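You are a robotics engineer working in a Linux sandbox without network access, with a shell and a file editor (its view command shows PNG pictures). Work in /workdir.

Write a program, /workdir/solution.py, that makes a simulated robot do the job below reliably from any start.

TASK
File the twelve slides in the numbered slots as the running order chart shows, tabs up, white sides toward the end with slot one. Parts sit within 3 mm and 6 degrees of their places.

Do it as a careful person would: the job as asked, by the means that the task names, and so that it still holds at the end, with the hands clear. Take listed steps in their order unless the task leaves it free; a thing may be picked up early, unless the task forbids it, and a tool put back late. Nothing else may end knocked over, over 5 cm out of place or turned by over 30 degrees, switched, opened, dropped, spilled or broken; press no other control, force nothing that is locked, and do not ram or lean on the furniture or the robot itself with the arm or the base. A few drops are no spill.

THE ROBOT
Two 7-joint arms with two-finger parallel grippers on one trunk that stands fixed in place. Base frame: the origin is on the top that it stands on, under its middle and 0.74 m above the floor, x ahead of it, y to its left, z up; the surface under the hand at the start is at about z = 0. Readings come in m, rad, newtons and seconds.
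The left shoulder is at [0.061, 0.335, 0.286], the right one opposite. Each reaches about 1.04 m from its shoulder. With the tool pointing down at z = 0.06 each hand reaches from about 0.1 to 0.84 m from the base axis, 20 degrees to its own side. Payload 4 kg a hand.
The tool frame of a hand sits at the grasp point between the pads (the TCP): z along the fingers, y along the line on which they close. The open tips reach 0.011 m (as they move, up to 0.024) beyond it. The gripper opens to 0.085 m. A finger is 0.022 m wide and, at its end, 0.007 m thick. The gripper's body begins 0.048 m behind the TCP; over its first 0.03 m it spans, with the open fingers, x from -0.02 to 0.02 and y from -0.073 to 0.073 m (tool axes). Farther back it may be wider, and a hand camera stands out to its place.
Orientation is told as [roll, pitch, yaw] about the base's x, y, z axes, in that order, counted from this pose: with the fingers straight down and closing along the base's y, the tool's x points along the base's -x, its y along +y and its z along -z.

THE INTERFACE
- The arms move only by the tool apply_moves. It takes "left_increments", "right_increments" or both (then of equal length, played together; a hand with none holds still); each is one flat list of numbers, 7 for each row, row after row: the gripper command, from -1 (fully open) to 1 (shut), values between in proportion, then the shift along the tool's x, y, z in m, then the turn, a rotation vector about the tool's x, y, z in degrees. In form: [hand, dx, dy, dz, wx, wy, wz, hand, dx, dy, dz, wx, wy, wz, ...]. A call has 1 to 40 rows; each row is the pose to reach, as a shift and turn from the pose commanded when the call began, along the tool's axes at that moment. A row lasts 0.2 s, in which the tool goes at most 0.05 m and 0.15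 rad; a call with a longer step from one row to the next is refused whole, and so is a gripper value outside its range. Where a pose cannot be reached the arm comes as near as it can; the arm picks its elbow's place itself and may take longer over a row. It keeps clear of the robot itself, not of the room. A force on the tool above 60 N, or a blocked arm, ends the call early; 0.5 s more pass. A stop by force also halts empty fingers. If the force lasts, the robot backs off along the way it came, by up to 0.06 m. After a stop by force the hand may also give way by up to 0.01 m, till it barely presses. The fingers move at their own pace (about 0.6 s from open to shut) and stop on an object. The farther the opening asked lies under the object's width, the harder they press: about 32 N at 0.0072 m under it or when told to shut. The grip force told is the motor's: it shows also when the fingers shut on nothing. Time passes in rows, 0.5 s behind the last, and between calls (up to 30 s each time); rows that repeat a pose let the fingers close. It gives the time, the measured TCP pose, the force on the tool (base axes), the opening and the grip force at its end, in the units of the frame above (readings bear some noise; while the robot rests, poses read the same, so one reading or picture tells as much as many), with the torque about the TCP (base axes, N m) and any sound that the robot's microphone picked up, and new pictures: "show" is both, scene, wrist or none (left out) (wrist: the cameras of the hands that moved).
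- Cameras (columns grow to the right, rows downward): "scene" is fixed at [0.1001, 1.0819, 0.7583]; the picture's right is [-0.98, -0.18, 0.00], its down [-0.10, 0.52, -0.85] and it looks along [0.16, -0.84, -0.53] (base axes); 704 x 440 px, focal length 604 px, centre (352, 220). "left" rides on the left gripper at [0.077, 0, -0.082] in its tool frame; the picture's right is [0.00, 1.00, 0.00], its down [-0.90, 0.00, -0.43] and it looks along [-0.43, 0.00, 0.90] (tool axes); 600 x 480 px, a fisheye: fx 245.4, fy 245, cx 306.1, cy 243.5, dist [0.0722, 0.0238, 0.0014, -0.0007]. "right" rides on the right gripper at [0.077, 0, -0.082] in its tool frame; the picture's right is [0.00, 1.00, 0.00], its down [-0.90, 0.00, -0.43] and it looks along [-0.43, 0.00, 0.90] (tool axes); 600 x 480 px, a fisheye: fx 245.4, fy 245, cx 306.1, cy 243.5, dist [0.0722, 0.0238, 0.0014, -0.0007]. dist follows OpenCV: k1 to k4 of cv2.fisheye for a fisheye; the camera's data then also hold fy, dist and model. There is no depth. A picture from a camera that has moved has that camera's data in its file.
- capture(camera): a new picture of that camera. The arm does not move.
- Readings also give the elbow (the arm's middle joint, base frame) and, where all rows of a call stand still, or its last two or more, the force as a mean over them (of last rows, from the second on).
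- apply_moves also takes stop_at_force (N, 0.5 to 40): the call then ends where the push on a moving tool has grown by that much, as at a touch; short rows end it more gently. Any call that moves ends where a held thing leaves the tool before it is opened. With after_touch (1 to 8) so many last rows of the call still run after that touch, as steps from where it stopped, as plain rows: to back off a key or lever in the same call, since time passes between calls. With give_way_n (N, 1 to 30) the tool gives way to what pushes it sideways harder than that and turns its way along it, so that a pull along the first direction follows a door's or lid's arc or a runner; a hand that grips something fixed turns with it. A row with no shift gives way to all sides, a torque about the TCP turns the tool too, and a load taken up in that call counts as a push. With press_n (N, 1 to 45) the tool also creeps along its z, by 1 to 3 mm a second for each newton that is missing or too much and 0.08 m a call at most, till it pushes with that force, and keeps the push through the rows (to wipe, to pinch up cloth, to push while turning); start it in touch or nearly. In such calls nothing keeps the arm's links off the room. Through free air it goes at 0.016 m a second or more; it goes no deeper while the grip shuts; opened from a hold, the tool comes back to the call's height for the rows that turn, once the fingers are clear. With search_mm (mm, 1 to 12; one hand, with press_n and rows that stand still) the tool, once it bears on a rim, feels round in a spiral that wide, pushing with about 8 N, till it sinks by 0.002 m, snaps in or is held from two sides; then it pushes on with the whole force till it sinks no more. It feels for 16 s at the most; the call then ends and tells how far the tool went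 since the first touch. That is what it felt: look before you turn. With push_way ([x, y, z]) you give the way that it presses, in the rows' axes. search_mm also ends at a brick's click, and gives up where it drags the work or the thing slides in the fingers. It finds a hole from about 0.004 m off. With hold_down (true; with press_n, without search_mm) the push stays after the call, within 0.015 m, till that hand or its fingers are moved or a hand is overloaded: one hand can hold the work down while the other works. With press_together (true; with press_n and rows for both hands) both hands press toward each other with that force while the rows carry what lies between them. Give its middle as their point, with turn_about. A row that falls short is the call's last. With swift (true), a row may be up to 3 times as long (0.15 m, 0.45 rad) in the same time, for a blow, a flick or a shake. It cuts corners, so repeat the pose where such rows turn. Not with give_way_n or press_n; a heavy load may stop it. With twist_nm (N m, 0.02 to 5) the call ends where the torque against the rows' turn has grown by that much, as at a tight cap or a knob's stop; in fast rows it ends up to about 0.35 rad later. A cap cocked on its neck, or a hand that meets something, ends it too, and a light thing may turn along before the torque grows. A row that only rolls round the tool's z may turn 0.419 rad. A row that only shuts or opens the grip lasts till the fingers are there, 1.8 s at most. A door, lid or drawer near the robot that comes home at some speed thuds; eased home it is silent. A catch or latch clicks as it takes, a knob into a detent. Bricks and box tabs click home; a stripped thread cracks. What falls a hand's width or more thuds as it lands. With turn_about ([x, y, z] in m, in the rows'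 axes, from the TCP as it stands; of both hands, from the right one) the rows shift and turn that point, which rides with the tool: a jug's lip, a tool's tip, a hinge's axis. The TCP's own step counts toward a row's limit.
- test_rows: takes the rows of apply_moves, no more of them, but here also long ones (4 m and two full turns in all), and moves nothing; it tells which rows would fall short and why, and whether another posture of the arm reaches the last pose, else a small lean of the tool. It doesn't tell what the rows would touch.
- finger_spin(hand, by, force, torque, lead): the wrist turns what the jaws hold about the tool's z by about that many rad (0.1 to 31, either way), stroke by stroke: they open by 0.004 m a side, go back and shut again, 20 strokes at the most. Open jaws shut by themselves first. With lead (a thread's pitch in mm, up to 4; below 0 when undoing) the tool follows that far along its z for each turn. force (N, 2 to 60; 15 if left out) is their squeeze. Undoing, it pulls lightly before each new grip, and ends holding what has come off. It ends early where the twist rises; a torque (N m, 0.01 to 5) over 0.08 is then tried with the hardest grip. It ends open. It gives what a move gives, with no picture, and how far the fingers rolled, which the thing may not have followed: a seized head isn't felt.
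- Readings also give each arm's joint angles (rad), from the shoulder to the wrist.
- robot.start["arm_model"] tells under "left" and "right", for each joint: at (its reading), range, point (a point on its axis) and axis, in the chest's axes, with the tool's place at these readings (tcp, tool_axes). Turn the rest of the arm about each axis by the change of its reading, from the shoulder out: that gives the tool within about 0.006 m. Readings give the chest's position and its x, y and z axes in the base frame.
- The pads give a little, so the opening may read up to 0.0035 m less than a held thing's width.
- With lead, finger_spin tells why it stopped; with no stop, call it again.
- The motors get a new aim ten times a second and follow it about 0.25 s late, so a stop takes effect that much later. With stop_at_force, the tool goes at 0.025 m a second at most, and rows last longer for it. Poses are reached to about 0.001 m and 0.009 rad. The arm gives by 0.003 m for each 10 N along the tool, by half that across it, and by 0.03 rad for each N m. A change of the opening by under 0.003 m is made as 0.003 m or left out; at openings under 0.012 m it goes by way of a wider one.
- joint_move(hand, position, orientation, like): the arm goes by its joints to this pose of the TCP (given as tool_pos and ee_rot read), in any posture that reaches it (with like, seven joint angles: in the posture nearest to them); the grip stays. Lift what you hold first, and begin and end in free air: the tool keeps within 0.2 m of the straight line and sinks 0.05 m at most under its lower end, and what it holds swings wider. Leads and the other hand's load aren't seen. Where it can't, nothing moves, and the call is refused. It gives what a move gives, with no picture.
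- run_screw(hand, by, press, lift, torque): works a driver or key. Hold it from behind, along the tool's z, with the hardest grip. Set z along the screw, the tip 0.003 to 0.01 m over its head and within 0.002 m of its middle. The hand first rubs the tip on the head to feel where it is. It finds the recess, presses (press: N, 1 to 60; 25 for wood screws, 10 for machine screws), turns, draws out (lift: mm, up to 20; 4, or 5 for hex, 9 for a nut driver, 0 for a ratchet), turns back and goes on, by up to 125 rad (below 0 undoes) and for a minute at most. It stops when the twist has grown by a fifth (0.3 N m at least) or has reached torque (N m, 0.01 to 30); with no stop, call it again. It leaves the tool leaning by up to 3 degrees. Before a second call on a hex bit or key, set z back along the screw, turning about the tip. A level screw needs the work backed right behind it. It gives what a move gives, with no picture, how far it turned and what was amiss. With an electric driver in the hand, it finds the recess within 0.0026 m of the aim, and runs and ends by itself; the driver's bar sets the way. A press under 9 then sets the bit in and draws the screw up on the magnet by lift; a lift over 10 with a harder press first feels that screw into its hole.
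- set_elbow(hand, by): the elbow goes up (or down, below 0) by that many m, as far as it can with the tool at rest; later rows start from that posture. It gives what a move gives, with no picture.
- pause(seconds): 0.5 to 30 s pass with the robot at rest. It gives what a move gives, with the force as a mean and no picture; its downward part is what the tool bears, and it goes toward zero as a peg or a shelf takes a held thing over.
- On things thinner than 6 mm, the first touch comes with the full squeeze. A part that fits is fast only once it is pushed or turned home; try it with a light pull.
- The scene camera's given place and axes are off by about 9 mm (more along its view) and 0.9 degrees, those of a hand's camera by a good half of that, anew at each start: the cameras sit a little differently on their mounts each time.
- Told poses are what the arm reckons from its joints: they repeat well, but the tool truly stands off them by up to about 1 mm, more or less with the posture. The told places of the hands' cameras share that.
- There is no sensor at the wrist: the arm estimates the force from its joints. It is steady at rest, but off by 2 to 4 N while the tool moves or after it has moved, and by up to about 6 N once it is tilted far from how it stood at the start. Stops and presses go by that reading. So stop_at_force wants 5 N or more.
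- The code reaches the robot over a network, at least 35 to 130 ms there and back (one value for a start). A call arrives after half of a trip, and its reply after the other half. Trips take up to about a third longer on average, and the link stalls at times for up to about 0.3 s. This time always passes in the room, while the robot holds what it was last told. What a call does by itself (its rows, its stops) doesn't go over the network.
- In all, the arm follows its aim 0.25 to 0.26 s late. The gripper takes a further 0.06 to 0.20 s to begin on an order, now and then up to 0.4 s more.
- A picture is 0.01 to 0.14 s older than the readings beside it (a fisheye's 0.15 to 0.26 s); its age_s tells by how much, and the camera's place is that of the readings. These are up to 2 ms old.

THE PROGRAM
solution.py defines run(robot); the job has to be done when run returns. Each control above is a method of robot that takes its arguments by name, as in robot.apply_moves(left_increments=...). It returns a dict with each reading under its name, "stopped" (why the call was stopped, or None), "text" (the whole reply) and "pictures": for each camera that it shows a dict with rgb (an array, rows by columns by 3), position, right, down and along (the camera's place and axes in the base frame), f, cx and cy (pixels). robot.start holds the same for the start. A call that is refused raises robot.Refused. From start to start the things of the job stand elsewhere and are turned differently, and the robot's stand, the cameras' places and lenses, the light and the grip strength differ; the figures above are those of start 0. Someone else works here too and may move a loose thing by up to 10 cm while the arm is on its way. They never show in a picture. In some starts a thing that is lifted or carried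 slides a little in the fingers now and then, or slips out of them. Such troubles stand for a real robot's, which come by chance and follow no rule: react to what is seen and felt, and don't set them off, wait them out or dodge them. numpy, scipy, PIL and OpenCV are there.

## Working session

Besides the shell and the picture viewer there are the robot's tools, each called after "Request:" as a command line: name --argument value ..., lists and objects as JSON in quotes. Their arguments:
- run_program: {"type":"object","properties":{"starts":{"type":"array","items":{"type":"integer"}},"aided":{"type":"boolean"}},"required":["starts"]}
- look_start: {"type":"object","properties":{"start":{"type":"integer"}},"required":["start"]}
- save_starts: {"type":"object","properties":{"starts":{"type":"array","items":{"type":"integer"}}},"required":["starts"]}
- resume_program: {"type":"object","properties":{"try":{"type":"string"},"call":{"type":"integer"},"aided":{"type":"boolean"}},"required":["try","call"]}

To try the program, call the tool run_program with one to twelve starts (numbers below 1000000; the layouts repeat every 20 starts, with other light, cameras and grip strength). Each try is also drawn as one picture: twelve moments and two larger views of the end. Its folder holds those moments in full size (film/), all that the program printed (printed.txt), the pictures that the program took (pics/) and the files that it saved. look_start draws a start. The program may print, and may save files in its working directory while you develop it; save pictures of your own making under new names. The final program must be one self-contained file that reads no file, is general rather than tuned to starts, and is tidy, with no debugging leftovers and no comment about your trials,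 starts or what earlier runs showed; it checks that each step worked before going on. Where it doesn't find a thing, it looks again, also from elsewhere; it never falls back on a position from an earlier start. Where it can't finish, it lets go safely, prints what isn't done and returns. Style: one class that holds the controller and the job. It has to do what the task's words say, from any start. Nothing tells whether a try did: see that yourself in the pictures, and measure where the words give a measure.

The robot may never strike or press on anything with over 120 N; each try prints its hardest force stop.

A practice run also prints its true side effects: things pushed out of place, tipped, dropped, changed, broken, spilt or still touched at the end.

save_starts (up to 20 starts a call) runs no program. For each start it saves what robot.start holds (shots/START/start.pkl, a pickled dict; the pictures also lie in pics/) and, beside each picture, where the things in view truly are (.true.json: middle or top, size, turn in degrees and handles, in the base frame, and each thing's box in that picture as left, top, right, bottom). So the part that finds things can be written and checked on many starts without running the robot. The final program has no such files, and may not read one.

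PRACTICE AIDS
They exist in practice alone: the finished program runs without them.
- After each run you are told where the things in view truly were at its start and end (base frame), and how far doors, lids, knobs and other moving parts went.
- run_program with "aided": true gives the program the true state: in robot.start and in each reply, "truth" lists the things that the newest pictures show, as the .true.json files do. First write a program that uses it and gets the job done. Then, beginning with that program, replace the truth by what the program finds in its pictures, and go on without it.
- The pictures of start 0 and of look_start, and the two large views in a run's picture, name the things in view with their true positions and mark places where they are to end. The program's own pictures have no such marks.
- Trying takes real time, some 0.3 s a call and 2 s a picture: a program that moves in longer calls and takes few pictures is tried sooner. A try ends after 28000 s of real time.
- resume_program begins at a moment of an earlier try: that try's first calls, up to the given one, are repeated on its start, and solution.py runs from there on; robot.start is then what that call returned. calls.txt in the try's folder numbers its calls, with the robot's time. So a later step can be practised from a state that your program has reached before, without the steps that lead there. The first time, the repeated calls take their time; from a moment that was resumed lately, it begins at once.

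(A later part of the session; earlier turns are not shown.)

```bash
cd /workdir/dev && cat p2_ctl.py
```

```text
LOOSE = dict(spans=(0.014, 0.014, 0.013, 0, 0, 0.06), slack=(0.01, 0.01, 0.008, 0.015, 0.015, 0.05))
CLOSE = dict(spans=(0.007, 0.007, 0, 0, 0, 0.05), slack=(0.01, 0.01, 0.0008, 0.004, 0.004, 0.05))
STILL = dict(spans=(0.0015, 0.0015, 0, 0, 0, 0.01), slack=(0.001, 0.001, 0.0008, 0.004, 0.004, 0.01))
IN_HAND = dict(spans=(0.001, 0, 0.002, 0, 0, 0), slack=(0.001, 0.0007, 0.003, 0.01, 0.015, 0.015))


class SlideFiler:
    """The controller of both arms, and the job."""

    def __init__(self, robot):
        self.robot = robot
        self.reading = robot.start
        self.opening = {hand: FULL_OPENING for hand in HANDS}
        self.mount = {hand: np.eye(4) for hand in HANDS}    # the error of each camera's told place
        self.white = {hand: np.ones(3) for hand in HANDS}   # the colour of white paper to each camera
        self.arms = {hand: self.arm_geometry(hand) for hand in HANDS}
        self.body = MAST + [box(arm.shoulder * [1, 1, 0] - [0.05, 0.05, 0], arm.shoulder + [0.05, 0.05, 0.07])
                            for arm in self.arms.values()]
        self.aimed = {hand: self.tool(hand) for hand in HANDS}      # the tool's pose less the servo's scatter
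        self.parked = set()
        self.things, self.racks, self.slides = [], [], []
        self.file = self.chart = self.held = self.clutter = None

    def arm_geometry(self, hand):
        model = self.robot.start["arm_model"][hand]
        chest = np.array(self.robot.start["chest position"])
        points = np.array(model["point"]) + chest
        picture = self.robot.start["pictures"][hand]
        return Record(shoulder=np.r_[points[0, :2], points[1, 2]], side=np.sign(points[0, 1]),
                      hand_length=norm(points[5] - chest - model["tcp"]),
                      first_sense=np.sign(model["axis"][0][2]), last_sense=np.sign(model["axis"][6][2]),
                      posture=np.array(model["at"]), camera=inv(self.tool(hand)) @ self.told_camera(picture))

    # ------------------------------------------------------------ moving

    def tool(self, hand):
        pose = shift(*self.reading[hand + "_tool_pos"])
        pose[:3, :3] = Rotation.from_euler("xyz", self.reading[hand + "_ee_rot"]).as_matrix()
        return pose @ POINT_DOWN

    def rows(self, hand, poses):
        start, grip = self.aimed[hand], 1 - 2 * self.opening[hand] / FULL_OPENING
        steps = [step_between(start, pose) for pose in poses]
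        for last, step in zip(steps, steps[1:]):
            if norm(step[3:] - last[3:]) > np.pi:       # count on past half a turn
                step[3:] *= 1 - 2 * np.pi / norm(step[3:])
        return {hand + "_increments": [float(v) for s in steps for v in (grip, *s[:3], *np.degrees(s[3:]))]}

    def play(self, hand, poses, **options):
        """Go through the poses, one to a row; false if the move was stopped."""
        self.parked.discard(hand)
        while poses:
            poses = self.line(self.aimed[hand], poses[0], 0.048) + poses[1:]
            self.reading = self.robot.apply_moves(**self.rows(hand, poses[:40]), **options)
            self.aimed[hand], last = self.tool(hand), poses[:40][-1]
            if self.reading["stopped"]:
                return False
            if self.at(hand, last, 0.002, 0.015):
                self.aimed[hand] = last @ nudge(0.25 * step_between(last, self.tool(hand)))
            poses = poses[40:]
        return True

    @staticmethod
    def line(start, end, pace):
        step = step_between(start, end)
        count = int(max(norm(step[:3]) / pace, norm(step[3:]) / 0.145)) + 1
        return [start @ nudge(step * k / count) for k in range(1, count + 1)]

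    def at(self, hand, pose, distance=0.005, angle=0.03):
        step = step_between(self.tool(hand), pose)
        return norm(step[:3]) < distance and norm(step[3:]) < angle

    def slide_to(self, hand, pose, pace=0.02):
        return self.play(hand, self.line(self.aimed[hand], pose, pace) + [pose])

    def lift(self, hand, height, pace=0.02):
        return height <= 0 or self.slide_to(hand, shift(z=height) @ self.aimed[hand], pace)

    def feel_to(self, hand, pose, pace=0.004):
        """Move slowly in a line; false if the hand touched something on the way."""
        return self.play(hand, self.line(self.aimed[hand], pose, pace), stop_at_force=TOUCH_FORCE)

    def set_fingers(self, hand, opening):
        self.opening[hand] = opening
        self.play(hand, [self.aimed[hand]] * 3)

    def polar(self, hand, pose):
        """A tool pose as the wrist's radius and bearing, the height, the swivel and two leans."""
        arm = self.arms[hand]
        wrist = apply(pose, -arm.hand_length * Z) - arm.shoulder
        bearing = np.arctan2(wrist[1], wrist[0])
        level = pose @ POINT_DOWN
        pitch, roll = -np.arcsin(level[2, 0]), np.arctan2(level[2, 1], level[2, 2])
        return np.array([norm(wrist[:2]), bearing, pose[2, 3], wrap(heading(level) - bearing - np.pi), pitch, roll])

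    def from_polar(self, hand, values):
        radius, bearing, height, swivel, pitch, roll = values
        arm = self.arms[hand]
        pose = turn(Z, swivel + bearing + np.pi) @ turn(Y, pitch) @ turn(X, roll) @ POINT_DOWN
        pose[:3, 3] = arm.shoulder + radius * np.array([np.cos(bearing), np.sin(bearing), 0])
        pose[:3, 3] += arm.hand_length * pose[:3, 2]
        pose[2, 3] = height
        return pose

    def stretch(self, hand, pose):
        arm = self.arms[hand]
        return norm(apply(pose, -arm.hand_length * Z) - arm.shoulder)

    def room(self, hand, poses, spheres):
        """How far the spheres, given in the tool frame, keep from everything known."""
        shoulder = self.arms[hand].shoulder
        boxes = self.bulk() + [box(shoulder - [0.05, 0.05, 0], shoulder + [0.04, 0.05, 0.4]), TABLE]
        return np.min(clearance(np.array([apply(pose, spheres[:, :3]) for pose in poses]), boxes) - spheres[:, 3])

    def bulk(self):
        return self.body + [part for thing in self.things for part in carried(thing.pose, thing.model.bulk)]

    def solids(self, without=None, moved=None, pose=None):
        """The things and the slides in them as close boxes, with the thing `moved` put at pose."""
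        boxes = list(self.body)
        for thing in self.things + ([moved] if moved and not any(moved is t for t in self.things) else []):
            place = pose if thing is moved else thing.pose
            boxes += carried(place, thing.model.solids)
            for slot, slide in thing.content.items():
                if slide is not without:
                    boxes += carried(place @ thing.model.slots[slot], [SLIDE_BOX])
        return boxes

    def finger_room(self, pose, slide, width=2 * SLIDE_HALF):
        """How far the fingers, open round the slide or shut on it, keep from everything else."""
        return clearance(apply(pose, finger_points(width)), self.solids(slide) + [TABLE]).min()

    def over_clutter(self, pose):
        """Whether a low part of the hand is above something on the table that is not known."""
        centres, radii = apply(pose, HAND_SPHERES[:, :3]), HAND_SPHERES[:, 3]
        low = centres[:, 2] - radii < 0.11
        return bool((norm(centres[low, None, :2] - self.clutter[:, :2], axis=2) < radii[low, None]).any())

    def attainable(self, hand, pose, margin=0.008):
        """Whether the arm can take the pose, with all but the fingers clear of everything."""
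        _, bearing, _, swivel, _, _ = self.polar(hand, pose)
        return (WRIST_RANGE[0] < self.stretch(hand, pose) < WRIST_RANGE[1] and abs(swivel) < MAX_SWIVEL
                and abs(bearing) < rad(125) and self.room(hand, [pose], HAND_SPHERES) > margin)

    def strain(self, hand, pose):
        """A cost that grows as the pose nears the limits of the arm, or an obstacle."""
        _, bearing, _, swivel, _, _ = self.polar(hand, pose)
        inward = -pose[0, 2] * np.cos(bearing) - pose[1, 2] * np.sin(bearing)
        return (max(abs(swivel) - rad(120), 0) / rad(15) + max(inward - 0.45, 0) / 0.1
                + max(abs(self.stretch(hand, pose) - np.mean(WRIST_RANGE)) - 0.19, 0) / 0.015
                + max(0.025 - self.room(hand, [pose], HAND_SPHERES), 0) / 0.01)

    def route(self, hand, start, end, load=None):
        """Poses that lead up from start, round the arm's base and down to end, or None.

        load is the pose in the tool frame of a slide that the hand carries.
        """
        spheres = [HAND_SPHERES, FINGER_SPHERES]
        if load is not None:
            spheres.append(np.c_[apply(load, SLIDE_SPHERES[:, :3]), SLIDE_SPHERES[:, 3]])
        spheres = np.vstack(spheres)
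        for lift, (inward, upward) in product((0, -0.025, 0.05), ((0, 0), (0.06, 0.02), (0, 0.08), (-0.06, 0.04),
                                                                  (0.12, 0.1), (0, 0.2), (0.2, 0.2))):
            tops = [shift(z=max(TRAVEL_HEIGHT + lift - pose[2, 3], 0)) @ pose for pose in (start, end)]
            a, b = (self.polar(hand, pose) for pose in tops)
            if self.at(hand, start):
                wound = self.arms[hand].last_sense * self.reading[hand + "_joint angles"][6]
                a[3] = wound + wrap(a[3] - wound)
            bulge = np.array([-inward, 0, upward, 0, 0, 0])
            coarse = [self.from_polar(hand, a + (b - a) * u + bulge * np.sin(np.pi * u))
                      for u in np.linspace(0, 1, 17)]
            stretches = [self.stretch(hand, pose) for pose in coarse[1:]]
            if min(stretches) < WRIST_RANGE[0] or max(stretches) > WRIST_RANGE[1] + 0.005:
                continue
            if self.room(hand, coarse[1:], spheres) < min(0.015, self.room(hand, tops, spheres) - 0.003):
                continue
            steps = np.array([step_between(p, q) for p, q in zip(coarse, coarse[1:])])
            count = int(16 * max(norm(steps[:, :3], axis=1).max() / 0.042, norm(steps[:, 3:], axis=1).max() / 0.135)) + 1
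            swing = [self.from_polar(hand, a + (b - a) * u + bulge * np.sin(np.pi * u))
                     for u in np.linspace(0, 1, count + 1)[1:]]
            return self.line(start, tops[0], 0.03) + swing + self.line(tops[1], end, 0.02)
        return None

    def rehearse(self, hand, poses):
        """Whether the arm, from its present posture, would follow all the poses."""
        picks = np.unique(np.linspace(0, len(poses) - 1, 40).round().astype(int))
        try:
            reply = self.robot.test_rows(**self.rows(hand, [poses[k] for k in picks]))
        except self.robot.Refused:
            return False
        return "short" not in reply["text"]

    def can_follow(self, hand, pose, load=None, onward=None):
        """Whether the arm can go to the pose, and carry the load from there to the pose onward."""
        there = self.route(hand, self.tool(hand), pose, load if onward is None else None)
        across = [] if onward is None else self.route(hand, pose, onward, load)
        return there is not None and across is not None and self.rehearse(hand, there + across)

    def travel(self, hand, pose):
        """Take the hand through free air to the pose; true if it got there."""
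        load = self.held.pose if self.held and self.held.hand == hand else None
        path = self.route(hand, self.tool(hand), pose, load)
        return path is not None and self.play(hand, path + [pose]) and self.at(hand, pose)

    def park(self, hand):
        """Take a hand out to its own side, and untwist its arm there if need be."""
        if hand in self.parked:
            return
        arm = self.arms[hand]
        bearing = arm.side * rad(65)
        pose = self.from_polar(hand, [0.40, bearing, 0.26, 0, 0, 0])
        arrived = self.travel(hand, pose)
        joints = self.reading[hand + "_joint angles"]
        if not arrived or joints[1] < 0 or max(abs(joints[2]), abs(joints[4])) > 1.5:
            self.lift(hand, 0.25 - self.tool(hand)[2, 3])
            like = [arm.first_sense * bearing, 0.3, -0.2, 1.7, 0.05, 1.2, 0.0]
            angles = Rotation.from_matrix((pose @ POINT_DOWN)[:3, :3]).as_euler("xyz")
            try:
                self.reading = self.robot.joint_move(hand=hand, position=pose[:3, 3].tolist(),
                                                     orientation=angles.tolist(), like=like)
                self.aimed[hand] = self.tool(hand)
            except self.robot.Refused:
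                print(f"The {hand} arm could not be parked.")
        self.parked.add(hand)

    def call_up(self, hand):
        """Leave the table to one hand."""
        self.park(HANDS[1 - HANDS.index(hand)])

    # ------------------------------------------------------------ seeing

    @staticmethod
    def told_camera(picture):
        pose = shift(*picture["position"])
        pose[:3, :3] = Rotation.from_matrix(np.array([picture[k] for k in ("right", "down", "along")]).T).as_matrix()
        return pose

    def look(self, hand, picture=None):
        picture = picture or self.robot.capture(camera=hand)["pictures"][hand]
        tool, told = self.tool(hand), self.told_camera(picture)
        return Record(hand=hand, tool=tool, told=told, camera=told @ self.mount[hand], white=self.white[hand],
                      image=cv2.GaussianBlur(np.asarray(picture["rgb"], np.float32), (0, 0), 0.6),
                      focal=np.array([picture["f"], picture["fy"]]), distortion=np.array(picture["dist"]),
                      centre=np.array([picture["cx"], picture["cy"]]),
                      boxes=carried(tool, gripper_boxes(self.reading[hand + "_finger_gap"])))

    def blockers(self, view, moved=None, pose=None, without=None):
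        """The boxes that can hide something in a view, with the thing `moved` put at pose."""
        boxes = self.solids(without, moved, pose)
        if self.held and self.held.hand == view.hand and self.held.slide is not without:
            boxes += carried(view.tool @ self.held.pose, [SLIDE_BOX])
        return boxes

    def fit(self, view, thing, ranges, pose=None):
        """Fit a thing to a view near the given pose, or near where it was last seen."""
        return fit_pose(view, thing.model, thing.pose if pose is None else pose,
                        lambda p: self.blockers(view, thing, p), **ranges)

    def find(self, views, thing, area, accept=lambda pose: True):
        """Search the views for a thing; true if it was found, which sets its pose."""
        others = [t for t in self.things if t is not thing]
        boxes = self.body + [b for t in others for b in carried(t.pose, t.model.solids)]
        best = None
        for pose in filter(accept, coarse_poses(views, thing.model, area, boxes, 5)):
            if any(norm(pose[:2, 3] - t.pose[:2, 3]) < 0.07 for t in others):
                continue
            for view in sorted(views, key=lambda v: norm(v.camera[:2, 3] - pose[:2, 3]))[:2]:
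                fit = self.fit(view, thing, LOOSE, pose)
                if fit.support > 0.4 and (best is None or fit.support + fit.share > best.support + best.share):
                    best = fit
        if best is None or best.share < 0.6:
            return False
        thing.pose = on_table(best.pose)
        return True

    def viewpoints(self, hand, target, offset, yaw):
        """Tool poses that show the target, best first, with the camera near target + offset."""
        arm = self.arms[hand]
        outward = (target - arm.shoulder) * [1, 1, 0]
        outward /= norm(outward)
        options = product((0, 0.04, 0.08, 0.14), (0, 0.04, -0.04, 0.09, -0.09, -0.18), (0, 25, -25, 50, -50, 90, -90),
                          (10, 25, -5, -20), (0, 15, -15, 30, -30))
        for up, out, spin, pitch, roll in sorted(options, key=lambda o: 12 * o[0] + 14 * abs(o[1]) + abs(o[2]) / 50
                                                 + abs(o[3] - 10) / 40 + abs(o[4]) / 40):
            pose = turn(Z, yaw + rad(spin)) @ turn(Y, rad(pitch)) @ turn(X, rad(roll)) @ POINT_DOWN
            pose[:3, 3] = target + offset + up * Z + out * outward - apply(pose, arm.camera[:3, 3])
            across, down, ahead = apply(inv(pose @ arm.camera), target)
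            if (abs(across) < 0.45 * ahead and -0.5 * ahead < down < 0.02 * ahead and pose[2, 3] > 0.115
                    and abs(self.polar(hand, pose)[3]) < rad(140) and self.stretch(hand, pose) > 0.29
                    and self.attainable(hand, pose, 0.025)
                    and self.room(hand, [pose], FINGER_SPHERES + [0, 0, 0.04 * bool(self.held), 0]) > 0.02):
                yield pose

    def view_of(self, hand, target, offset, yaw):
        """Go and take a picture of the target; None if the hand has no way to see it."""
        for _, pose in zip(range(5), self.viewpoints(hand, np.array(target), np.array(offset), yaw)):
            path = self.route(hand, self.tool(hand), pose, self.held and self.held.pose)
            if path and self.rehearse(hand, path):
                self.play(hand, path + [pose])
                return self.look(hand)
        return None

    def nearest_hands(self, point):
        """The hands, the one first for which the point lies better."""
        return sorted(HANDS, key=lambda hand: abs(norm((point - self.arms[hand].shoulder)[:2]) - 0.36))

    def outward_yaw(self, hand, point):
        """The tool's yaw that has the last joint in the middle of its range over the point."""
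        away = point - self.arms[hand].shoulder
        return np.arctan2(away[1], away[0]) + np.pi

    def relocate(self, thing, hand):
        """Find a thing again that is no longer where it was, looking from more than one side."""
        x, y = thing.pose[:2, 3]
        facing = heading(thing.pose)
        print(f"The {thing.model.name} is not where it was; looking for it.")
        for height, spin, radius in ((0.28, 0, 0.15), (0.36, 1.2, 0.2), (0.36, -1.2, 0.3)):
            target = np.array([x, y, 0.03])
            view = self.view_of(hand, target, height * Z, self.outward_yaw(hand, target) + spin)
            if view and self.find([view], thing, (x - radius, x + radius, y - radius, y + radius),
                                  lambda pose: thing is self.file or abs(wrap(heading(pose) - facing)) < np.pi / 2):
                return True
        return False

    # ------------------------------------------------------------ the survey

    def find_everything(self):
        """Find the chart, the racks and the file from high above the table."""
        views = [self.look(hand, self.robot.start["pictures"][hand]) for hand in HANDS]
        table = (0.0, 0.62, -0.6, 0.6)
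        self.find_chart(views)
        for ahead, aside, spin in ((0.33, 0.22, 180), (0.36, 0.15, 90), (0.25, 0.38, 140)):
            for hand in HANDS:
                side = self.arms[hand].side
                pose = shift(ahead, side * aside, 0.33) @ turn(Z, side * rad(spin)) @ turn(Y, rad(5)) @ POINT_DOWN
                if spin < 180:
                    self.call_up(hand)
                self.lift(hand, 0.3 - self.tool(hand)[2, 3])
                self.travel(hand, pose)
                views.append(self.look(hand))
            self.find_chart(views)
            while len(self.racks) < 2:
                rack = Record(model=RACK, pose=None, content={})
                for slot in range(len(RACK.slots)):
                    rack.content[slot] = Record(holder=rack, slot=slot, facing=np.eye(4), number=None)
                if not self.find(views[2:], rack, table):
                    break
                self.racks.append(rack)
                self.things.append(rack)
            file = Record(model=FILE, pose=None, content={})
            if self.file is None and self.find(views[2:], file, table):
                self.file = file
                self.things.append(file)
            if len(self.things) == 4:
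                return self.find_clutter(views)
        raise RuntimeError("the chart, the two racks and the file were not all found")

    def find_chart(self, views):
        chart = Record(model=CHART, pose=None, content={})
        if self.chart is None and self.find(views, chart, (0.25, 0.75, -0.45, 0.45)):
            self.chart = chart
            self.things.append(chart)

    def find_clutter(self, views):
        """Note the places, away from the known things, that no view shows as bare table."""
        points = grid(np.arange(-0.1, 0.8, 0.015), np.arange(-0.75, 0.75, 0.015), 0)
        bare = np.any([shows_table(view, points) for view in views], axis=0)
        self.clutter = points[~bare & (clearance(points, self.bulk()) > 0.04)]

    def study_rack(self, hand, rack):
        """Look at a rack from all round; the views calibrate the camera and show the slides."""
        side = self.arms[hand].side
        for _ in range(3):
            views = []
            for spin, offset in ((180, [0.10, 0, 0.19]), (180 + 80 * side, [0, 0.03 * side, 0.28]),
                                 (180 + 100 * side, [-0.10, 0.02 * side, 0.18]),
                                 (180 - 85 * side, [-0.10, -0.03 * side, 0.18]), (180 - 100 * side, [0.03, -0.03 * side, 0.15])):
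                views += filter(None, [self.view_of(hand, apply(rack.pose, 0.03 * Z), rack.pose[:3, :3] @ offset,
                                                    heading(rack.pose) + rad(spin))])
            ways = [(pose, [self.fit(view, rack, LOOSE, pose) for view in views])
                    for pose in (rack.pose, rack.pose @ turn(Z, np.pi))]
            rack.pose, fits = max(ways, key=lambda way: sum(fit.share for fit in way[1]))
            sightings = [(view, fit) for view, fit in zip(views, fits) if fit.share > 0.75]
            if self.calibrate(hand, rack, sightings):
                return [view for view, _ in sightings]
            if not self.relocate(rack, hand):
                break
        raise RuntimeError(f"the {hand} camera could not be calibrated")

    def calibrate(self, hand, thing, sightings):
        """Solve for the camera's mount and the thing's place, dropping the sightings that disagree."""
        def unpack(values):
            pose = thing.pose @ shift(*values[6:8]) @ turn(Z, values[8])
            cameras = [shift(*sway) @ view.told @ nudge(values[:6])
                       for sway, (view, _) in zip(values[9:].reshape(-1, 3), sightings)]
            return pose, cameras

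        def residuals(values):
            pose, cameras = unpack(values)
            return np.concatenate([misfit(view, fit.matches, pose, camera)
                                   for camera, (view, fit) in zip(cameras, sightings)])

        while len(sightings) >= 3:
            slack = np.r_[0.005, 0.005, 0.008, [0.012] * 3, 0.02, 0.02, 0.1, [0.0004] * 3 * len(sightings)]
            values = minimise(residuals, slack, 1.0)
            sways = abs(values[9:]).reshape(-1, 3).max(1)
            if np.median(abs(residuals(values))) < 0.35 and sways.max() < 0.002:
                thing.pose, cameras = unpack(values)
                self.mount[hand] = nudge(values[:6])
                for camera, (view, _) in zip(cameras, sightings):
                    view.camera = camera
                return True
            del sightings[sways.argmax()]
        return False
```

```bash
cd /workdir/dev && sed -n 250,400p p1_geo.py
```

```text
                 edge([side, -end, high], [side, end, high], -X, WHITER, 40, 0, slopes)]
        for s in (-1, 1):
            rows += [edge([-side, s * end, low], [-0.005, s * end, low], -s * Y, WHITER, 12, 1, slopes),
                     edge([0, s * end, high], [side, s * end, high], -s * Y, WHITER, 12, 2, slopes)]
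    along = np.linspace(-0.11, 0.11, 9)
    return Record(
        name="rack", edges=edge_table(rows), size=0.13, depth=0.01, headroom=0.036, play=rad(9),
        marks=marks(grid([-0.043, -0.018], along, low), WHITE, 1.0)
        + marks(grid([0.008, 0.02, 0.043], along, high), WHITE, 1.0)
        + marks(ring(-0.062, 0.062, -0.132, 0.132, [0, high]), WHITE, -2.0),
        solids=[box([0.0005, -0.1195, 0], [0.0495, 0.1195, high - 0.0005]),
                box([-0.0495, -0.1195, 0], [0.0005, 0.1195, low - 0.0005])],
        bulk=[box([-0.05, -0.12, 0], [0, 0.12, low]), box([0, -0.12, 0], [0.05, 0.12, high]),
              box([-0.036, -0.108, 0], [-0.028, 0.108, 0.056]), box([0.028, -0.108, 0], [0.036, 0.108, 0.08])],
        slots=[shift(x, y, z) for x, z in ((-0.032, 0.031), (0.032, 0.055)) for y in (-0.082, 0, 0.082)])


# The chart's board, with z up its slope, and the middles of its pictures in reading order.
BOARD = shift(z=0.003) @ turn(Y, rad(30))
CELLS = [np.array([0, 0.1398 - 0.1014 * column, 0.2218 - 0.0816 * row]) for row in range(3) for column in range(4)]


def chart_model():
    def line(a, b, inward, look, count, group):
        return edge(apply(BOARD, a), apply(BOARD, b), apply(BOARD, inward), look, count, group)

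    rows = [line([0, -0.21, 0], [0, 0.21, 0], Z, WHITER, 30, 0)]
    rows += [line([0, s * 0.2114, 0], [0, s * 0.2114, 0.3], -s * Y, WHITER, 20, 0) for s in (-1, 1)]
    for cell in CELLS:
        rows += [line(cell + [0, s * 0.0311, -0.02], cell + [0, s * 0.0311, 0.02], -s * Y, -BRIGHTER, 4, 1)
                 for s in (-1, 1)]
        rows += [line(cell + [0, -0.03, z], cell + [0, 0.03, z], inward, -BRIGHTER, 4, 2)
                 for z, inward in ((-0.0207, Z), (0.0434, -Z))]
    across = np.linspace(-0.19, 0.19, 9)
    paper = np.vstack([grid(0, across, 0.03), grid(0, [-0.197, -0.085, 0.018, 0.12, 0.2], [0.03, 0.113, 0.196])])
    pictures = np.vstack([grid(0, [cell[1] - 0.018, cell[1] + 0.018], cell[2] - 0.008) for cell in CELLS[4:]])
    outside = np.vstack([grid(0, [-0.225, 0.225], [0.03, 0.05, 0.113]), grid(0, across, -0.015)])
    return Record(
        name="chart", edges=edge_table(rows), size=0.22, slots=[],
        marks=marks(apply(BOARD, paper), WHITE, 2.0) + marks(apply(BOARD, pictures), WHITE, -1.0)
        + marks(apply(BOARD, outside), WHITE, -1.0),
        solids=carried(BOARD, [box([0.002, -0.21, 0], [0.006, 0.21, 0.3])]),
        bulk=carried(BOARD, [box([0, -0.212, 0], [0.12, 0.212, 0.305])]))


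def slide_model(white):
    """The edges of a slide as seen from above on its white or its dark side."""
    x = -SLIDE_FACE if white else SLIDE_FACE
    ink = -BRIGHTER if white else DIFFERENT
    top, foot, tab_side, tab_foot, window_foot = 0.0255, -0.0241, 0.0208, 0.0161, -0.0128
    side, window_side, window_top = (0.0249, 0.0185, 0.0121) if white else (0.0247, 0.0178, 0.0116)
    rows = [edge([-x, -0.019, top], [-x, 0.019, top], x * X / SLIDE_FACE, DIFFERENT, 14, 0),
            edge([x, -0.019, tab_foot], [x, 0.019, tab_foot], Z, ink, 14, 0),
            edge([x, -0.017, window_top], [x, 0.017, window_top], -Z, ink, 12, 0),
            edge([x, -0.017, window_foot], [x, 0.017, window_foot], Z, ink, 12, 1),
            edge([x, -0.021, foot], [x, 0.021, foot], Z, DIFFERENT, 14, 1)]
    for s in (-1, 1):
        rows += [edge([x, s * side, -0.022], [x, s * side, 0.021], -s * Y, DIFFERENT, 16, 2),
                 edge([x, s * tab_side, tab_foot], [x, s * tab_side, top], -s * Y, ink, 5, 2),
                 edge([x, s * window_side, -0.011], [x, s * window_side, 0.011], -s * Y, ink, 10, 2)]
    return Record(name="slide", edges=edge_table(rows), solids=[], slots=[])


FILE, RACK, CHART = file_model(), rack_model(), chart_model()
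SLIDE = {white: slide_model(white) for white in (True, False)}


def grasp_on_slide(white_side, lean, reach):
    """The tool's pose in a slide's frame; a positive lean takes the wrist to the white side.

    The fingertips end `reach` under the slide's top. The pads overhang the white face only
    a little, to spare the slide filed before it.
    """
    depth = reach + PAD_WIDTH * min(np.sin(lean), 0)
    corner = shift(-0.0042 + FILE.headroom * max(np.tan(lean), 0), 0, SLIDE_HALF - depth)
    return corner @ turn(Y, -lean) @ shift(PAD_WIDTH / 2, 0, TIP) @ turn(Z, 0 if white_side else np.pi) @ POINT_DOWN


def corner_grasp(lean, bite):
    """A leaning grasp for a slide that lies on something: the pads end `bite` past its far face."""
    side = np.sign(lean)
    corner = shift(side * (SLIDE_FACE + bite), 0, SLIDE_HALF - 0.013)
    return (corner @ turn(Y, -lean) @ shift(-side * PAD_WIDTH / 2, 0, TIP)
            @ turn(Z, 0 if side > 0 else np.pi) @ POINT_DOWN)


def lifting_grasp(eighth, along, lean, bite, spin):
    """A grasp across two edges, or at an odd eighth of a turn two corners, that ends `bite` past their line."""
    return (turn(X, eighth * np.pi / 4) @ shift(z=along) @ turn(Y, -lean) @ shift(z=TIP - bite)
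            @ turn(Z, spin) @ POINT_DOWN)


def loose_grasps():
    """The grasps for a fallen slide; the upright ones can take it straight to a slot."""
    near_top = [(grasp_on_slide(side, rad(lean), GRIP_REACH), abs(lean) / 20)
                for side, lean in product((True, False), (0, 19, -19))]
    near_top += [(corner_grasp(rad(side * lean), bite), 1.0 + (bite == 0))
                 for side, lean, bite in product((1, -1), (28, 35, 44, 55, 70, 90, 110), (0.005, 0))]
    grasps = [Record(pose=turn(X, quarter * np.pi / 2) @ pose, cost=cost, width=2 * SLIDE_HALF, upright=quarter == 0)
              for quarter, (pose, cost) in product(range(4), near_top)]
    leans = [(lean, 0.007) for lean in range(-90, 91, 30)] + [(-90, SLIDE_FACE), (90, SLIDE_FACE)]
    for eighth, (lean, bite), spin in product(range(8), leans, (0, np.pi)):
        corners = eighth % 2
        grasps += [Record(pose=lifting_grasp(eighth, along, rad(lean), bite, spin), upright=False,
                          cost=1.5 + 3 * corners, width=SLIDE_DIAGONAL if corners else 2 * SLIDE_HALF)
                   for along in ([0] if corners else [0, 0.011])]
    return grasps


LOOSE_GRASPS = loose_grasps()


# ---------------------------------------------------------------- pictures

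def project(view, points, camera=None):
    """The pixels at which a fisheye view shows the points."""
    camera = view.camera if camera is None else camera
    local = (points - camera[:3, 3]) @ camera[:3, :3]
    radius = np.hypot(local[..., 0], local[..., 1]) + 1e-12
    angle = np.minimum(np.arctan2(radius, local[..., 2]), 1.5)
    bent = angle * np.polyval(np.r_[view.distortion[::-1], 1], angle ** 2)
    return local[..., :2] * (bent / radius)[..., None] * view.focal + view.centre


def sample(image, pixels):
    """The image at the pixels, which may come in an array of any shape."""
    flat = pixels.reshape(-1, 2).astype(np.float32)
    block = np.resize(flat, (len(flat) // 1000 + 1, 1000, 2))
    values = cv2.remap(image, block, None, cv2.INTER_CUBIC, borderMode=cv2.BORDER_REPLICATE)
    return values.reshape(block.size // 2, -1)[:len(flat)].reshape(*pixels.shape[:-1], -1)


def in_sight(view, points, boxes):
    pixels = project(view, points)
    height, width = view.image.shape[:2]
    inside = (pixels > 5).all(1) & (pixels < [width - 6, height - 6]).all(1)
    inside &= norm(pixels - view.centre, axis=1) < 285
    return inside & ~hidden(view.camera[:3, 3], points, view.boxes + boxes)


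def edge_profiles(view, model, pose, boxes, reach):
    """For each edge point in sight, how much the picture looks like that edge along its normal."""
    edges = model.edges
    sight = apply(inv(pose), view.camera[:3, 3]) - edges.point
    slope = np.clip((sight * edges.inward).sum(1) / np.maximum(sight[:, 2], 1e-3), -8, 8)
    keep = (slope > edges.slopes[:, 0]) & (slope < edges.slopes[:, 1])
    keep &= in_sight(view, apply(pose, edges.point), boxes)
    if keep.sum() < 8:
        return None
    points, look = edges.point[keep], edges.look[keep]
    pixels = project(view, apply(pose, points))
```

```bash
cd /workdir/dev && cat p3_job.py
```

```text
    def study_slides(self, hand, rack, views):
        """Note the appearance of each slide in a rack, and which way its white side faces."""
        def sights_of(slide):
            paper = apply(rack.pose, [mark[:3] for mark in RACK.marks if mark[4] > 0])
            sights = [slide_appearance(view, self.blockers(view, without=slide), self.place(slide), paper)
                      for view in views]
            return sorted(filter(None, sights), key=lambda seen: seen.size)

        for slide in rack.content.values():
            for offset in ([0.09, 0, 0.16], [0.12, 0, 0.2], [-0.1, 0, 0.16]):
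                if any(seen.size > 22 for seen in sights_of(slide)):
                    break
                view = self.view_of(hand, self.place(slide)[:3, 3], rack.pose[:3, :3] @ offset, heading(rack.pose) + np.pi)
                if view and self.confirm(view, rack):
                    views.append(view)
            sights = sights_of(slide)
            if not sights:
                raise RuntimeError("a slide in a rack could not be seen")
            frames = {-1: 0.6, 1: 0.35} | {seen.side: seen.frame for seen in sights if seen.size > 15}
            slide.appearance, self.white[hand] = blend(sights), sights[-1].white
            slide.facing = turn(Z, np.pi * (frames[1] > frames[-1]))

    def read_chart(self):
        """The appearance of the chart's pictures in the running order."""
        sights = [[] for _ in CELLS]
        by_column = sorted(range(len(CELLS)), key=lambda k: CELLS[k][1])
        for attempt, k in product(range(4), by_column):
            if sights[k]:
                continue
            target = apply(self.chart.pose @ BOARD, CELLS[k] * [0, 0.6, 0.85])
            hand = self.nearest_hands(target)[attempt // 3]
            self.call_up(hand)
            view = self.view_of(hand, target, self.chart.pose[:3, :3] @ [-0.16, 0, 0.2 + 0.03 * attempt],
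                                heading(self.chart.pose) + self.arms[hand].side * rad(90))
            if view and self.confirm(view, self.chart):
                for seen, cell in zip(sights, CELLS):
                    seen += filter(None, [cell_appearance(view, [], self.chart.pose, cell)])
        if not all(sights):
            raise RuntimeError("the chart could not be read")
        return [blend(seen) for seen in sights]

    def survey(self):
        """Find the things, calibrate both cameras, and give each slide its number from the chart."""
        self.find_everything()
        self.racks.sort(key=lambda rack: -rack.pose[1, 3])
        for hand, rack in zip(HANDS, self.racks):
            self.call_up(hand)
            self.study_slides(hand, rack, self.study_rack(hand, rack))
        cells = self.read_chart()
        slides = [slide for rack in self.racks for slide in rack.content.values()]
        costs = np.array([[unlikeness(slide.appearance, cell) for slide in slides] for cell in cells])
        self.slides = [slides[k] for k in linear_sum_assignment(costs)[1]]
        for number, slide in enumerate(self.slides):
            slide.number, slide.face, slide.lies, slide.failed = number, paint_face(cells[number]), None, []

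    # ------------------------------------------------------------ slides and slots

    @staticmethod
    def place(spot):
        """The pose of a slide in its slot."""
        return spot.holder.pose @ spot.holder.model.slots[spot.slot] @ spot.facing

    def home(self, slide):
        return Record(holder=self.file, slot=slide.number, facing=np.eye(4))

    def filed(self, slide):
        return slide.holder is self.file and slide.slot == slide.number and slide.facing[0, 0] > 0

    def free_spots(self, file_slots):
        slots = list(product([self.file], file_slots)) + list(product(self.racks, range(len(RACK.slots))))
        return [Record(holder=holder, slot=slot, facing=turn(Z, spin))
                for spin in (0, np.pi) for holder, slot in slots if slot not in holder.content]

    def destinations(self, slide):
        """Where a slide may go: its own slot, else a free one from which it can be taken on."""
        yield self.home(slide)
        for spot in self.free_spots((15, 13)):
            if self.grasps(slide, spot, self.home(slide)):
                yield spot

    @staticmethod
    def note_put(slide, spot):
        slide.holder, slide.slot, slide.facing = spot.holder, spot.slot, spot.facing
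        spot.holder.content[spot.slot] = slide

    def note_loose(self, slide, pose):
        """Note that a slide is neither in a slot nor held, and was last at about this pose."""
        if slide.holder:
            del slide.holder.content[slide.slot]
        self.held, slide.holder, slide.lies = None, None, pose

    def track(self, view, thing):
        """Update a thing's place from a view; false if it doesn't show there.

        A few edges do to show that the thing is still there, but it takes more to move it.
        """
        unmoved = False
        for ranges in (STILL, CLOSE, LOOSE):
            fit = self.fit(view, thing, ranges)
            near = norm(fit.pose[:2, 3] - thing.pose[:2, 3]) < 0.002
            if fit.share > 0.85 and (near or fit.pinned > 0.75 and len(fit.matches.points) > 35):
                thing.pose = shift(z=fit.pose[2, 3]) @ on_table(fit.pose)
                return True
            unmoved |= near and fit.share > 0.7 and fit.pinned > 0.55
        return unmoved

    def confirm(self, view, thing):
        """Track a thing, or else look for it elsewhere and return false."""
        if self.track(view, thing):
            return True
        if not self.relocate(thing, view.hand):
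            raise RuntimeError(f"the {thing.model.name} could not be found again")
        return False

    def gripping(self):
        return self.held and abs(self.reading[self.held.hand + "_finger_gap"] - self.held.width) < 0.005

    def measure_hold(self, view):
        """Update the slide's pose in the fingers from a view; false if it can't be made out.

        Its picture suggests how far it has slid down, and its edges tell where exactly it is.
        """
        def merit(fit):
            return fit.share + resemblance(view, boxes, slide.face, fit.pose)[0][0]

        slide, pose = self.held.slide, view.tool @ self.held.pose
        boxes = self.blockers(view, without=slide)
        slips = grid(0, 0, np.arange(-0.016, 0.0045, 0.001))
        scores, _ = resemblance(view, boxes, slide.face, pose, np.c_[slips, 0 * slips])
        best = max((fit_pose(view, SLIDE[shows_white(view, pose)], pose @ shift(z=slip), lambda _: boxes, **IN_HAND)
                    for slip in (0, slips[scores.argmax(), 2])), key=merit)
        if merit(best) < 0.9:
            return False
        self.held.pose = inv(view.tool) @ best.pose
        return True

    def seated(self, view, slide):
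        """A slide's pose in its slot, where it may lean, and how much the view looks like it there."""
        model = slide.holder.model
        steps = np.array([[(SLIDE_HALF - model.depth / 2) * lean, aside, 0, 0, lean, 0]
                          for lean in np.arange(-9, 10) / 9 * model.play for aside in (-0.001, 0, 0.001)])
        scores, _ = resemblance(view, self.blockers(view, without=slide), slide.face, self.place(slide), steps)
        step = steps[np.argmax(scores + 0.1 * (steps[:, 4] == 0))]
        return Record(pose=self.place(slide) @ nudge(step * [1, 0, 1, 1, 1, 1]), score=scores.max())

    @staticmethod
    def release_height(holder, hold):
        """How far above its seat a slide is let go, so that the fingertips stay off the holder."""
        reach = SLIDE_HALF - apply(inv(hold), FINGERTIPS)[:, 2].min()
        return max(0.0015, reach - holder.model.headroom)

    def can_put(self, hand, slide, hold, spot, margin=0.0):
        """Whether a hand with this hold of the slide fits over the slot."""
        height = self.release_height(spot.holder, hold)
        put = shift(z=height) @ self.place(spot) @ inv(hold)
        return (height < 0.011 and abs(put[2, 1]) < 0.15 and self.attainable(hand, put, 0.004)
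                and self.attainable(hand, shift(z=HOVER) @ put) and self.finger_room(put, slide) > margin)

    def held_fits(self, spot):
        return self.can_put(self.held.hand, self.held.slide, self.held.pose, spot, -0.0008)

    def grasps(self, slide, source, target):
        """The hands and grasps that can take a slide from one slot to the other, best first."""
        options = []
        for hand, white_side, lean in product(HANDS, (True, False), rad([0, 10, -10, 19, -19, 28, -28])):
            grasp = grasp_on_slide(white_side, lean, min(GRIP_REACH, source.holder.model.headroom))
            if all(self.can_put(hand, slide, inv(grasp), spot) for spot in (source, target)):
                eye = apply(grasp, self.arms[hand].camera[:3, 3])
                cost = abs(lean) / rad(8) + (hand in self.parked) + 0.3 * (not white_side)
                cost += max(0.35 - abs(eye[0]) / norm(eye), 0) / 0.07
                cost += sum(self.strain(hand, self.place(spot) @ grasp) for spot in (source, target))
                options.append((cost, hand, grasp))
        return [option[1:] for option in sorted(options, key=lambda option: option[0])]

    # ------------------------------------------------------------ filing

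    def plan(self, slide):
        """A hand and grasp with which the arm follows the whole way to a destination."""
        for spot in self.destinations(slide):
            for hand, grasp in self.grasps(slide, slide, spot):
                self.call_up(hand)
                if self.can_follow(hand, self.place(slide) @ grasp, inv(grasp), self.place(spot) @ grasp):
                    return hand, grasp
        raise RuntimeError(f"no way was found to take slide {slide.number + 1} to its slot")

    def grip(self, hand, slide, pose, width=2 * SLIDE_HALF):
        """Shut the fingers on the slide at this pose; true if they hold it."""
        opening = self.opening[hand]
        self.set_fingers(hand, HOLD_OPENING)
        self.note_loose(slide, pose)
        self.held = Record(slide=slide, hand=hand, pose=inv(self.tool(hand)) @ pose, width=width)
        if not self.gripping():
            self.held = None
            self.set_fingers(hand, opening)
        return self.held is not None

    def fetch(self, slide, hand, grasp):
        """Take a slide out of its slot by its side edges."""
        def aim(height):
            return shift(z=height) @ seat @ grasp

        seat, depth = self.place(slide), slide.holder.model.depth
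        self.opening[hand] = APPROACH_OPENING
        if not self.travel(hand, aim(HOVER)):
            return
        view = self.look(hand)
        if not self.confirm(view, slide.holder):
            return
        seat = self.seated(view, slide).pose
        if not self.at(hand, aim(HOVER), 0.004):
            self.slide_to(hand, aim(HOVER))
        if not (self.feel_to(hand, aim(0.035), 0.005) and self.feel_to(hand, aim(0.022)) and self.feel_to(hand, aim(0))):
            self.note_loose(slide, seat)
        elif self.grip(hand, slide, seat):
            self.lift(hand, depth + 0.004, 0.005)
        self.lift(hand, 0.04)
        if self.gripping():
            self.measure_hold(self.look(hand))

    def deliver(self):
        """Put the held slide into the first destination that the arm can reach, or else lay it down."""
        hand, hold = self.held.hand, self.held.pose
        for spot in self.destinations(self.held.slide):
            if self.held_fits(spot) and self.can_follow(hand, self.place(spot) @ inv(hold), hold):
                return self.insert(spot)
        if not self.lay_down():
            raise RuntimeError(f"slide {self.held.slide.number + 1} could not be taken to any slot")

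    def insert(self, spot):
        """Lower the held slide into a slot by sight and feel, and let go once it is well in."""
        def aim(height):
            return shift(z=height) @ self.place(spot) @ inv(self.held.pose)

        def sighted():
            view = self.look(hand)
            return self.gripping() and self.measure_hold(view) and self.held_fits(spot) and view

        hand, depth = self.held.hand, spot.holder.model.depth
        view = self.travel(hand, aim(HOVER)) and sighted()
        if not view or not self.confirm(view, spot.holder):
            return
        self.slide_to(hand, aim(HOVER - 0.004))
        for _ in range(4):
            view = self.feel_to(hand, aim(depth + 0.007)) and sighted()
            if not view:
                break
            self.track(view, spot.holder)
            if self.feel_to(hand, aim(depth + 0.003)):
                self.feel_to(hand, aim(self.release_height(spot.holder, self.held.pose)), 0.003)
            if self.gripping() and self.tool(hand)[2, 3] < aim(depth / 2)[2, 3]:
                return self.release(spot)
            self.lift(hand, 0.009, 0.005)
        self.lift(hand, 0.025, 0.005)

    def release(self, spot):
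        """Let go of a slide in a slot, rise, and see that it sits there."""
        hand, slide = self.held.hand, self.held.slide
        self.set_fingers(hand, RELEASE_OPENING)
        self.held = None
        self.note_put(slide, spot)
        self.lift(hand, 0.025, 0.005)
        self.lift(hand, HOVER - 0.025)
        view = self.look(hand)
        self.track(view, spot.holder)
        if self.seated(view, slide).score < 0.4:
            self.note_loose(slide, self.place(slide))

    # ------------------------------------------------------------ fallen slides

    def views_round(self, centre):
        """Views from above a point and then from rings round it, each with the point that it is aimed at."""
        first = self.outward_yaw(self.nearest_hands(centre)[0], centre)
        for radius, spins in ((0.06, [0]), (0.16, [135, -135, 45, -45]), (0.3, range(-160, 180, 45)), (0.13, [90, 0, -90])):
            for yaw in first + rad(spins):
                aside = min(radius, 0.16)
                target = centre + apply(turn(Z, yaw), [aside - radius, 0, 0])
                hand = self.nearest_hands(target)[0]
                self.call_up(hand)
                self.opening[hand] = FULL_OPENING
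                view = self.view_of(hand, target, apply(turn(Z, yaw), [-aside, 0, 0.3 - aside / 2]), yaw)
                if view:
                    yield view, target

    def search(self, slide):
        """Find the pose of a slide that is in no known slot."""
        boxes, views = self.solids(), []
        others = [part for other in self.slides if other.holder for part in carried(self.place(other), [SLIDE_BOX])]
        ruled_out = self.body + carried(self.chart.pose, CHART.solids) + others
        slots = [self.place(spot) for spot in self.free_spots(range(len(FILE.slots)))]
        for view, target in self.views_round(slide.lies[:3, 3] * [1, 1, 0]):
            views = [view] + views[:3]
            poses = coarse_faces(view, ruled_out, slide.face, target, 0.24, 10)
            poses += sorted(slots, key=lambda pose: -resemblance(view, boxes, slide.face, pose)[0][0])[:3]
            guesses = sorted((align_face(views, boxes, slide.face, pose) for pose in poses), key=lambda g: -g.score)
            found = guesses[0].score > 0.58 and self.inspect(slide, guesses, view)
            if found and found.score > 0.7:
                return found.pose
        raise RuntimeError(f"slide {slide.number + 1} could not be found")

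    def inspect(self, slide, guesses, view):
        """Look closely from two sides at the best of a view's guesses of a slide's pose, and improve it."""
        best = guesses[0].pose
        normal = best[:3, 0] * (-1 if shows_white(view, best) else 1)
        hand = self.nearest_hands(best[:3, 3])[0]
        self.call_up(hand)
        facing = np.arctan2(-normal[1], -normal[0]) if normal[2] < 0.9 else self.outward_yaw(hand, best[:3, 3])
        close = [self.view_of(hand, best[:3, 3], apply(turn(Z, yaw), [-0.12, 0, 0.17]), yaw)
                 for yaw in (facing + rad(35), facing - rad(35))]
        views = [view, *filter(None, close)]
        fits = [align_face(views, self.solids(), slide.face, guess.pose) for guess in guesses
                if norm(guess.pose[:3, 3] - best[:3, 3]) < 0.04]
        return align_face(views, self.solids(), slide.face, max(fits, key=lambda fit: fit.score).pose)

    def upright_ways(self, slide):
        """Each hand and upright grasp for a fallen slide, with the slots that it can be put in by them."""
        spots = list(self.destinations(slide))
        ways = [Record(hand=hand, grasp=grasp, spots=[spot for spot in spots if self.can_put(hand, slide, inv(grasp.pose), spot)])
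                for hand, grasp in product(HANDS, LOOSE_GRASPS) if grasp.upright]
        for way in ways:
            way.cost = min((self.strain(way.hand, self.place(spot) @ way.grasp.pose) for spot in way.spots), default=0)
        return [way for way in ways if way.spots]

    def picking_cost(self, slide, pose, way):
        """How hard it is to pick up a slide at this pose in this way; infinite if it can't be done."""
        pick, width = pose @ way.grasp.pose, way.grasp.width
        if (pick[2, 2] > -0.4 or abs(pick[2, 1]) > 0.7 or not self.attainable(way.hand, pick, 0.004)
                or self.over_clutter(pick) or self.finger_room(shift(z=0.003) @ pick, slide, width) < 0):
            return np.inf
        room = self.finger_room(shift(z=0.009) @ pick, slide, width)
        cost = way.cost + way.grasp.cost + self.strain(way.hand, pick) + max(0.006 - room, 0) / 0.001
        return cost + (0 if way.spots else 4 + 4 * pick[2, 2]) if room > 0.002 else np.inf

    def recover(self, slide):
        """Find a slide that got away; unless it stands in a slot, pick it up or else draw it into the open."""
        pose = slide.lies = self.search(slide)
        for spot in self.free_spots(range(len(FILE.slots))):
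            step = step_between(self.place(spot), pose)
            if norm(step[:3]) < 0.005 and norm(step[3:]) < rad(12):
                return self.note_put(slide, spot)
        if pose[2, 3] < 0.006 and abs(pose[2, 0]) > 0.97:
            pose = shift(*pose[:2, 3], SLIDE_FACE) @ self.flat(pose[2, 0], np.arctan2(pose[1, 1], pose[0, 1]))
        ways = self.upright_ways(slide) + [Record(hand=hand, grasp=grasp, spots=[], cost=7)
                                           for hand, grasp in product(HANDS, LOOSE_GRASPS)]
        costs = np.array([self.picking_cost(slide, pose, way) for way in ways])
        for way in [ways[k] for k in costs.argsort()[:30] if costs[k] < np.inf]:
            hand, pick = way.hand, pose @ way.grasp.pose
            if any(norm(step_between(pick, tried)) < 0.02 for tried in slide.failed):
                continue
            self.call_up(hand)
            onward = [self.place(spot) @ way.grasp.pose for spot in way.spots[:3]] or [None]
            if any(self.can_follow(hand, pick, inv(way.grasp.pose), put) for put in onward):
                return self.pick_up(slide, hand, pose, way.grasp)
        self.drag(slide, pose)

    @staticmethod
    def flat(up, yaw):
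        """The turn of a slide that lies with its dark side up (above zero) or down, and its y at the yaw."""
        return turn(Z, yaw - np.pi / 2) @ turn(Y, -np.sign(up) * np.pi / 2)

    def pick_up(self, slide, hand, pose, grasp):
        """Come down square to the closing line, and grip with the fingertips on what is beneath."""
        pick = pose @ grasp.pose
        away = Z - pick[2, 1] * pick[:3, 1]
        self.opening[hand] = grasp.width + 0.01
        if self.travel(hand, shift(*0.045 * away) @ pick) and self.feel_to(hand, shift(*0.012 * away) @ pick, 0.005):
            self.feel_to(hand, shift(*-0.001 * away) @ pick, 0.003)
        if not (self.at(hand, pick, 0.006, 0.05) and self.grip(hand, slide, pose, grasp.width)):
            slide.failed.append(pick)
        self.lift(hand, 0.04, 0.008)

    def drags(self, slide, pose):
        """Hands, poses of their shut fingertips on a slide, and shifts that draw it into the open; best first."""
        def merit(move):
            swept = np.concatenate([apply(pose, SLIDE_OUTLINE) + 0.003 * Z + part * move for part in (0.1, 0.3, 0.6, 1)])
            return min(clearance(pose[:3, 3] + move, self.bulk()), 0.08) + 5 * min(clearance(swept, self.solids()).min(), 0)

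        moves = [apply(turn(Z, way), 0.07 * X) for way in rad(np.arange(0, 360, 15))]
        for move, lean, yaw, hand in product(sorted(moves, key=merit)[:-7:-1], rad([0, 20, -20, 40, -40]),
                                             rad(np.arange(0, 360, 30)), self.nearest_hands(pose[:3, 3])):
            press = turn(Z, yaw) @ turn(Y, lean) @ POINT_DOWN
            press[:3, 3] = pose[:3, 3] + SLIDE_FACE * Z - apply(press, [-np.sign(lean) * PAD_WIDTH / 2, 0, TIP + 0.003])
            if all(self.attainable(hand, along, 0.002) and self.finger_room(shift(z=0.003) @ along, slide, 0) > 0
                   and not self.over_clutter(along) for along in (shift(*part * move) @ press for part in (0, 0.5, 1))):
                yield hand, press, move

    def drag(self, slide, pose):
        """Press the shut fingertips on a slide that can't be gripped where it lies, and draw it away."""
        for _, (hand, press, move) in zip(range(25), self.drags(slide, pose)):
            self.call_up(hand)
            if not any(norm(step_between(press, tried)) < 0.02 for tried in slide.failed) and self.can_follow(hand, press):
                slide.failed.append(press)
                self.opening[hand] = 0.0
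                if self.travel(hand, shift(z=0.03) @ press) and not self.feel_to(hand, shift(z=-0.006) @ press):
                    start = self.aimed[hand]
                    self.play(hand, self.line(start, shift(*move) @ start, 0.004), press_n=TOUCH_FORCE + 2,
                              push_way=(-start[2, :3]).tolist())
                    slide.lies = shift(*move) @ pose
                return self.lift(hand, 0.04, 0.008)
        raise RuntimeError(f"slide {slide.number + 1} has fallen where it can't be picked up")

    def resting_places(self):
        """Flat poses on the bare table, nearest first, from which the held slide can be set upright."""
        slide = self.held.slide
        ways = [way for way in self.upright_ways(slide) if way.cost + way.grasp.cost < 6]
        points = grid(np.arange(0.1, 0.6, 0.04), np.arange(-0.56, 0.57, 0.04), SLIDE_FACE)
        points = points[(clearance(points, self.bulk()) > 0.06)
                        & (norm(points[:, None] - self.clutter, axis=2).min(1, initial=1) > 0.06)]
        points = points[np.argsort(norm(points - self.tool(self.held.hand)[:3, 3], axis=1))]
        for limit, count in ((3.5, 25), (7, len(points))):
            for point, up, yaw in product(points[:count], (1, -1), rad(np.arange(0, 360, 30))):
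                pose = shift(*point) @ self.flat(up, yaw)
                put = self.laying_pose(pose)
                if put is not None and any(self.picking_cost(slide, pose, way) < limit for way in ways):
                    yield pose, put

    def laying_pose(self, rest):
        """The tool's pose from which the held slide settles or tips over into the flat pose; else None."""
        hand, hold = self.held.hand, self.held.pose
        for tilt in rad([0, 30, -30, 55, -55]):
            put = rest @ inv(hold) @ shift(*hold[:3, 3]) @ turn(Y, tilt) @ shift(*-hold[:3, 3])
            parts = np.vstack([FINGERTIPS, apply(hold, SLIDE_CORNERS)])
            put = shift(z=0.0005 - apply(put, parts)[:, 2].min()) @ put
            if put[2, 2] < -0.6 and self.attainable(hand, put) and not self.over_clutter(put):
                return put
        return None

    def lay_down(self):
        """Lay the held slide on the table, turned so that the next grasp can set it upright.

        False if there is no place for that.
        """
        hand, slide = self.held.hand, self.held.slide
        for _, (rest, put) in zip(range(15), self.resting_places()):
            if any(norm(step_between(rest, tried)) < 0.1 for tried in slide.failed):
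                continue
            if self.can_follow(hand, put, self.held.pose):
                slide.failed.append(rest)
                if self.travel(hand, shift(z=0.025) @ put):
                    self.feel_to(hand, put)
                    self.set_fingers(hand, self.held.width + 0.013)
                    self.note_loose(slide, rest)
                    self.lift(hand, 0.03, 0.01)
                return True
        return False

    def let_go(self):
        """Lay down a slide that is still held, or at least lower it onto what is beneath."""
        if self.gripping():
            self.lay_down()
        if self.gripping():
            hand = self.held.hand
            self.feel_to(hand, shift(z=0.02 - self.tool(hand)[2, 3]) @ self.tool(hand))
            self.set_fingers(hand, self.held.width + 0.013)
            self.lift(hand, 0.08)
        self.held = None

    # ------------------------------------------------------------ the job

    def file_slide(self, slide):
        for _ in range(24):
            if self.held and not self.gripping():
                print(f"Slide {slide.number + 1} slipped out of the fingers; looking for it.")
                self.note_loose(slide, self.tool(self.held.hand) @ self.held.pose)
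            if self.held:
                self.deliver()
            elif slide.holder is None:
                self.recover(slide)
            elif self.filed(slide):
                return
            else:
                self.fetch(slide, *self.plan(slide))
        raise RuntimeError(f"slide {slide.number + 1} would not go into its slot")

    def run(self):
        try:
            self.survey()
            for slide in self.slides:
                self.file_slide(slide)
            print("All twelve slides are filed.")
        except (RuntimeError, self.robot.Refused) as trouble:
            left = [slide.number + 1 for slide in self.slides if not self.filed(slide)]
            print(f"The job is not done: {trouble}. Slides not filed: {left or 'all'}.")
        finally:
            self.let_go()
            for hand in HANDS:
                self.park(hand)


def run(robot):
    SlideFiler(robot).run()
```

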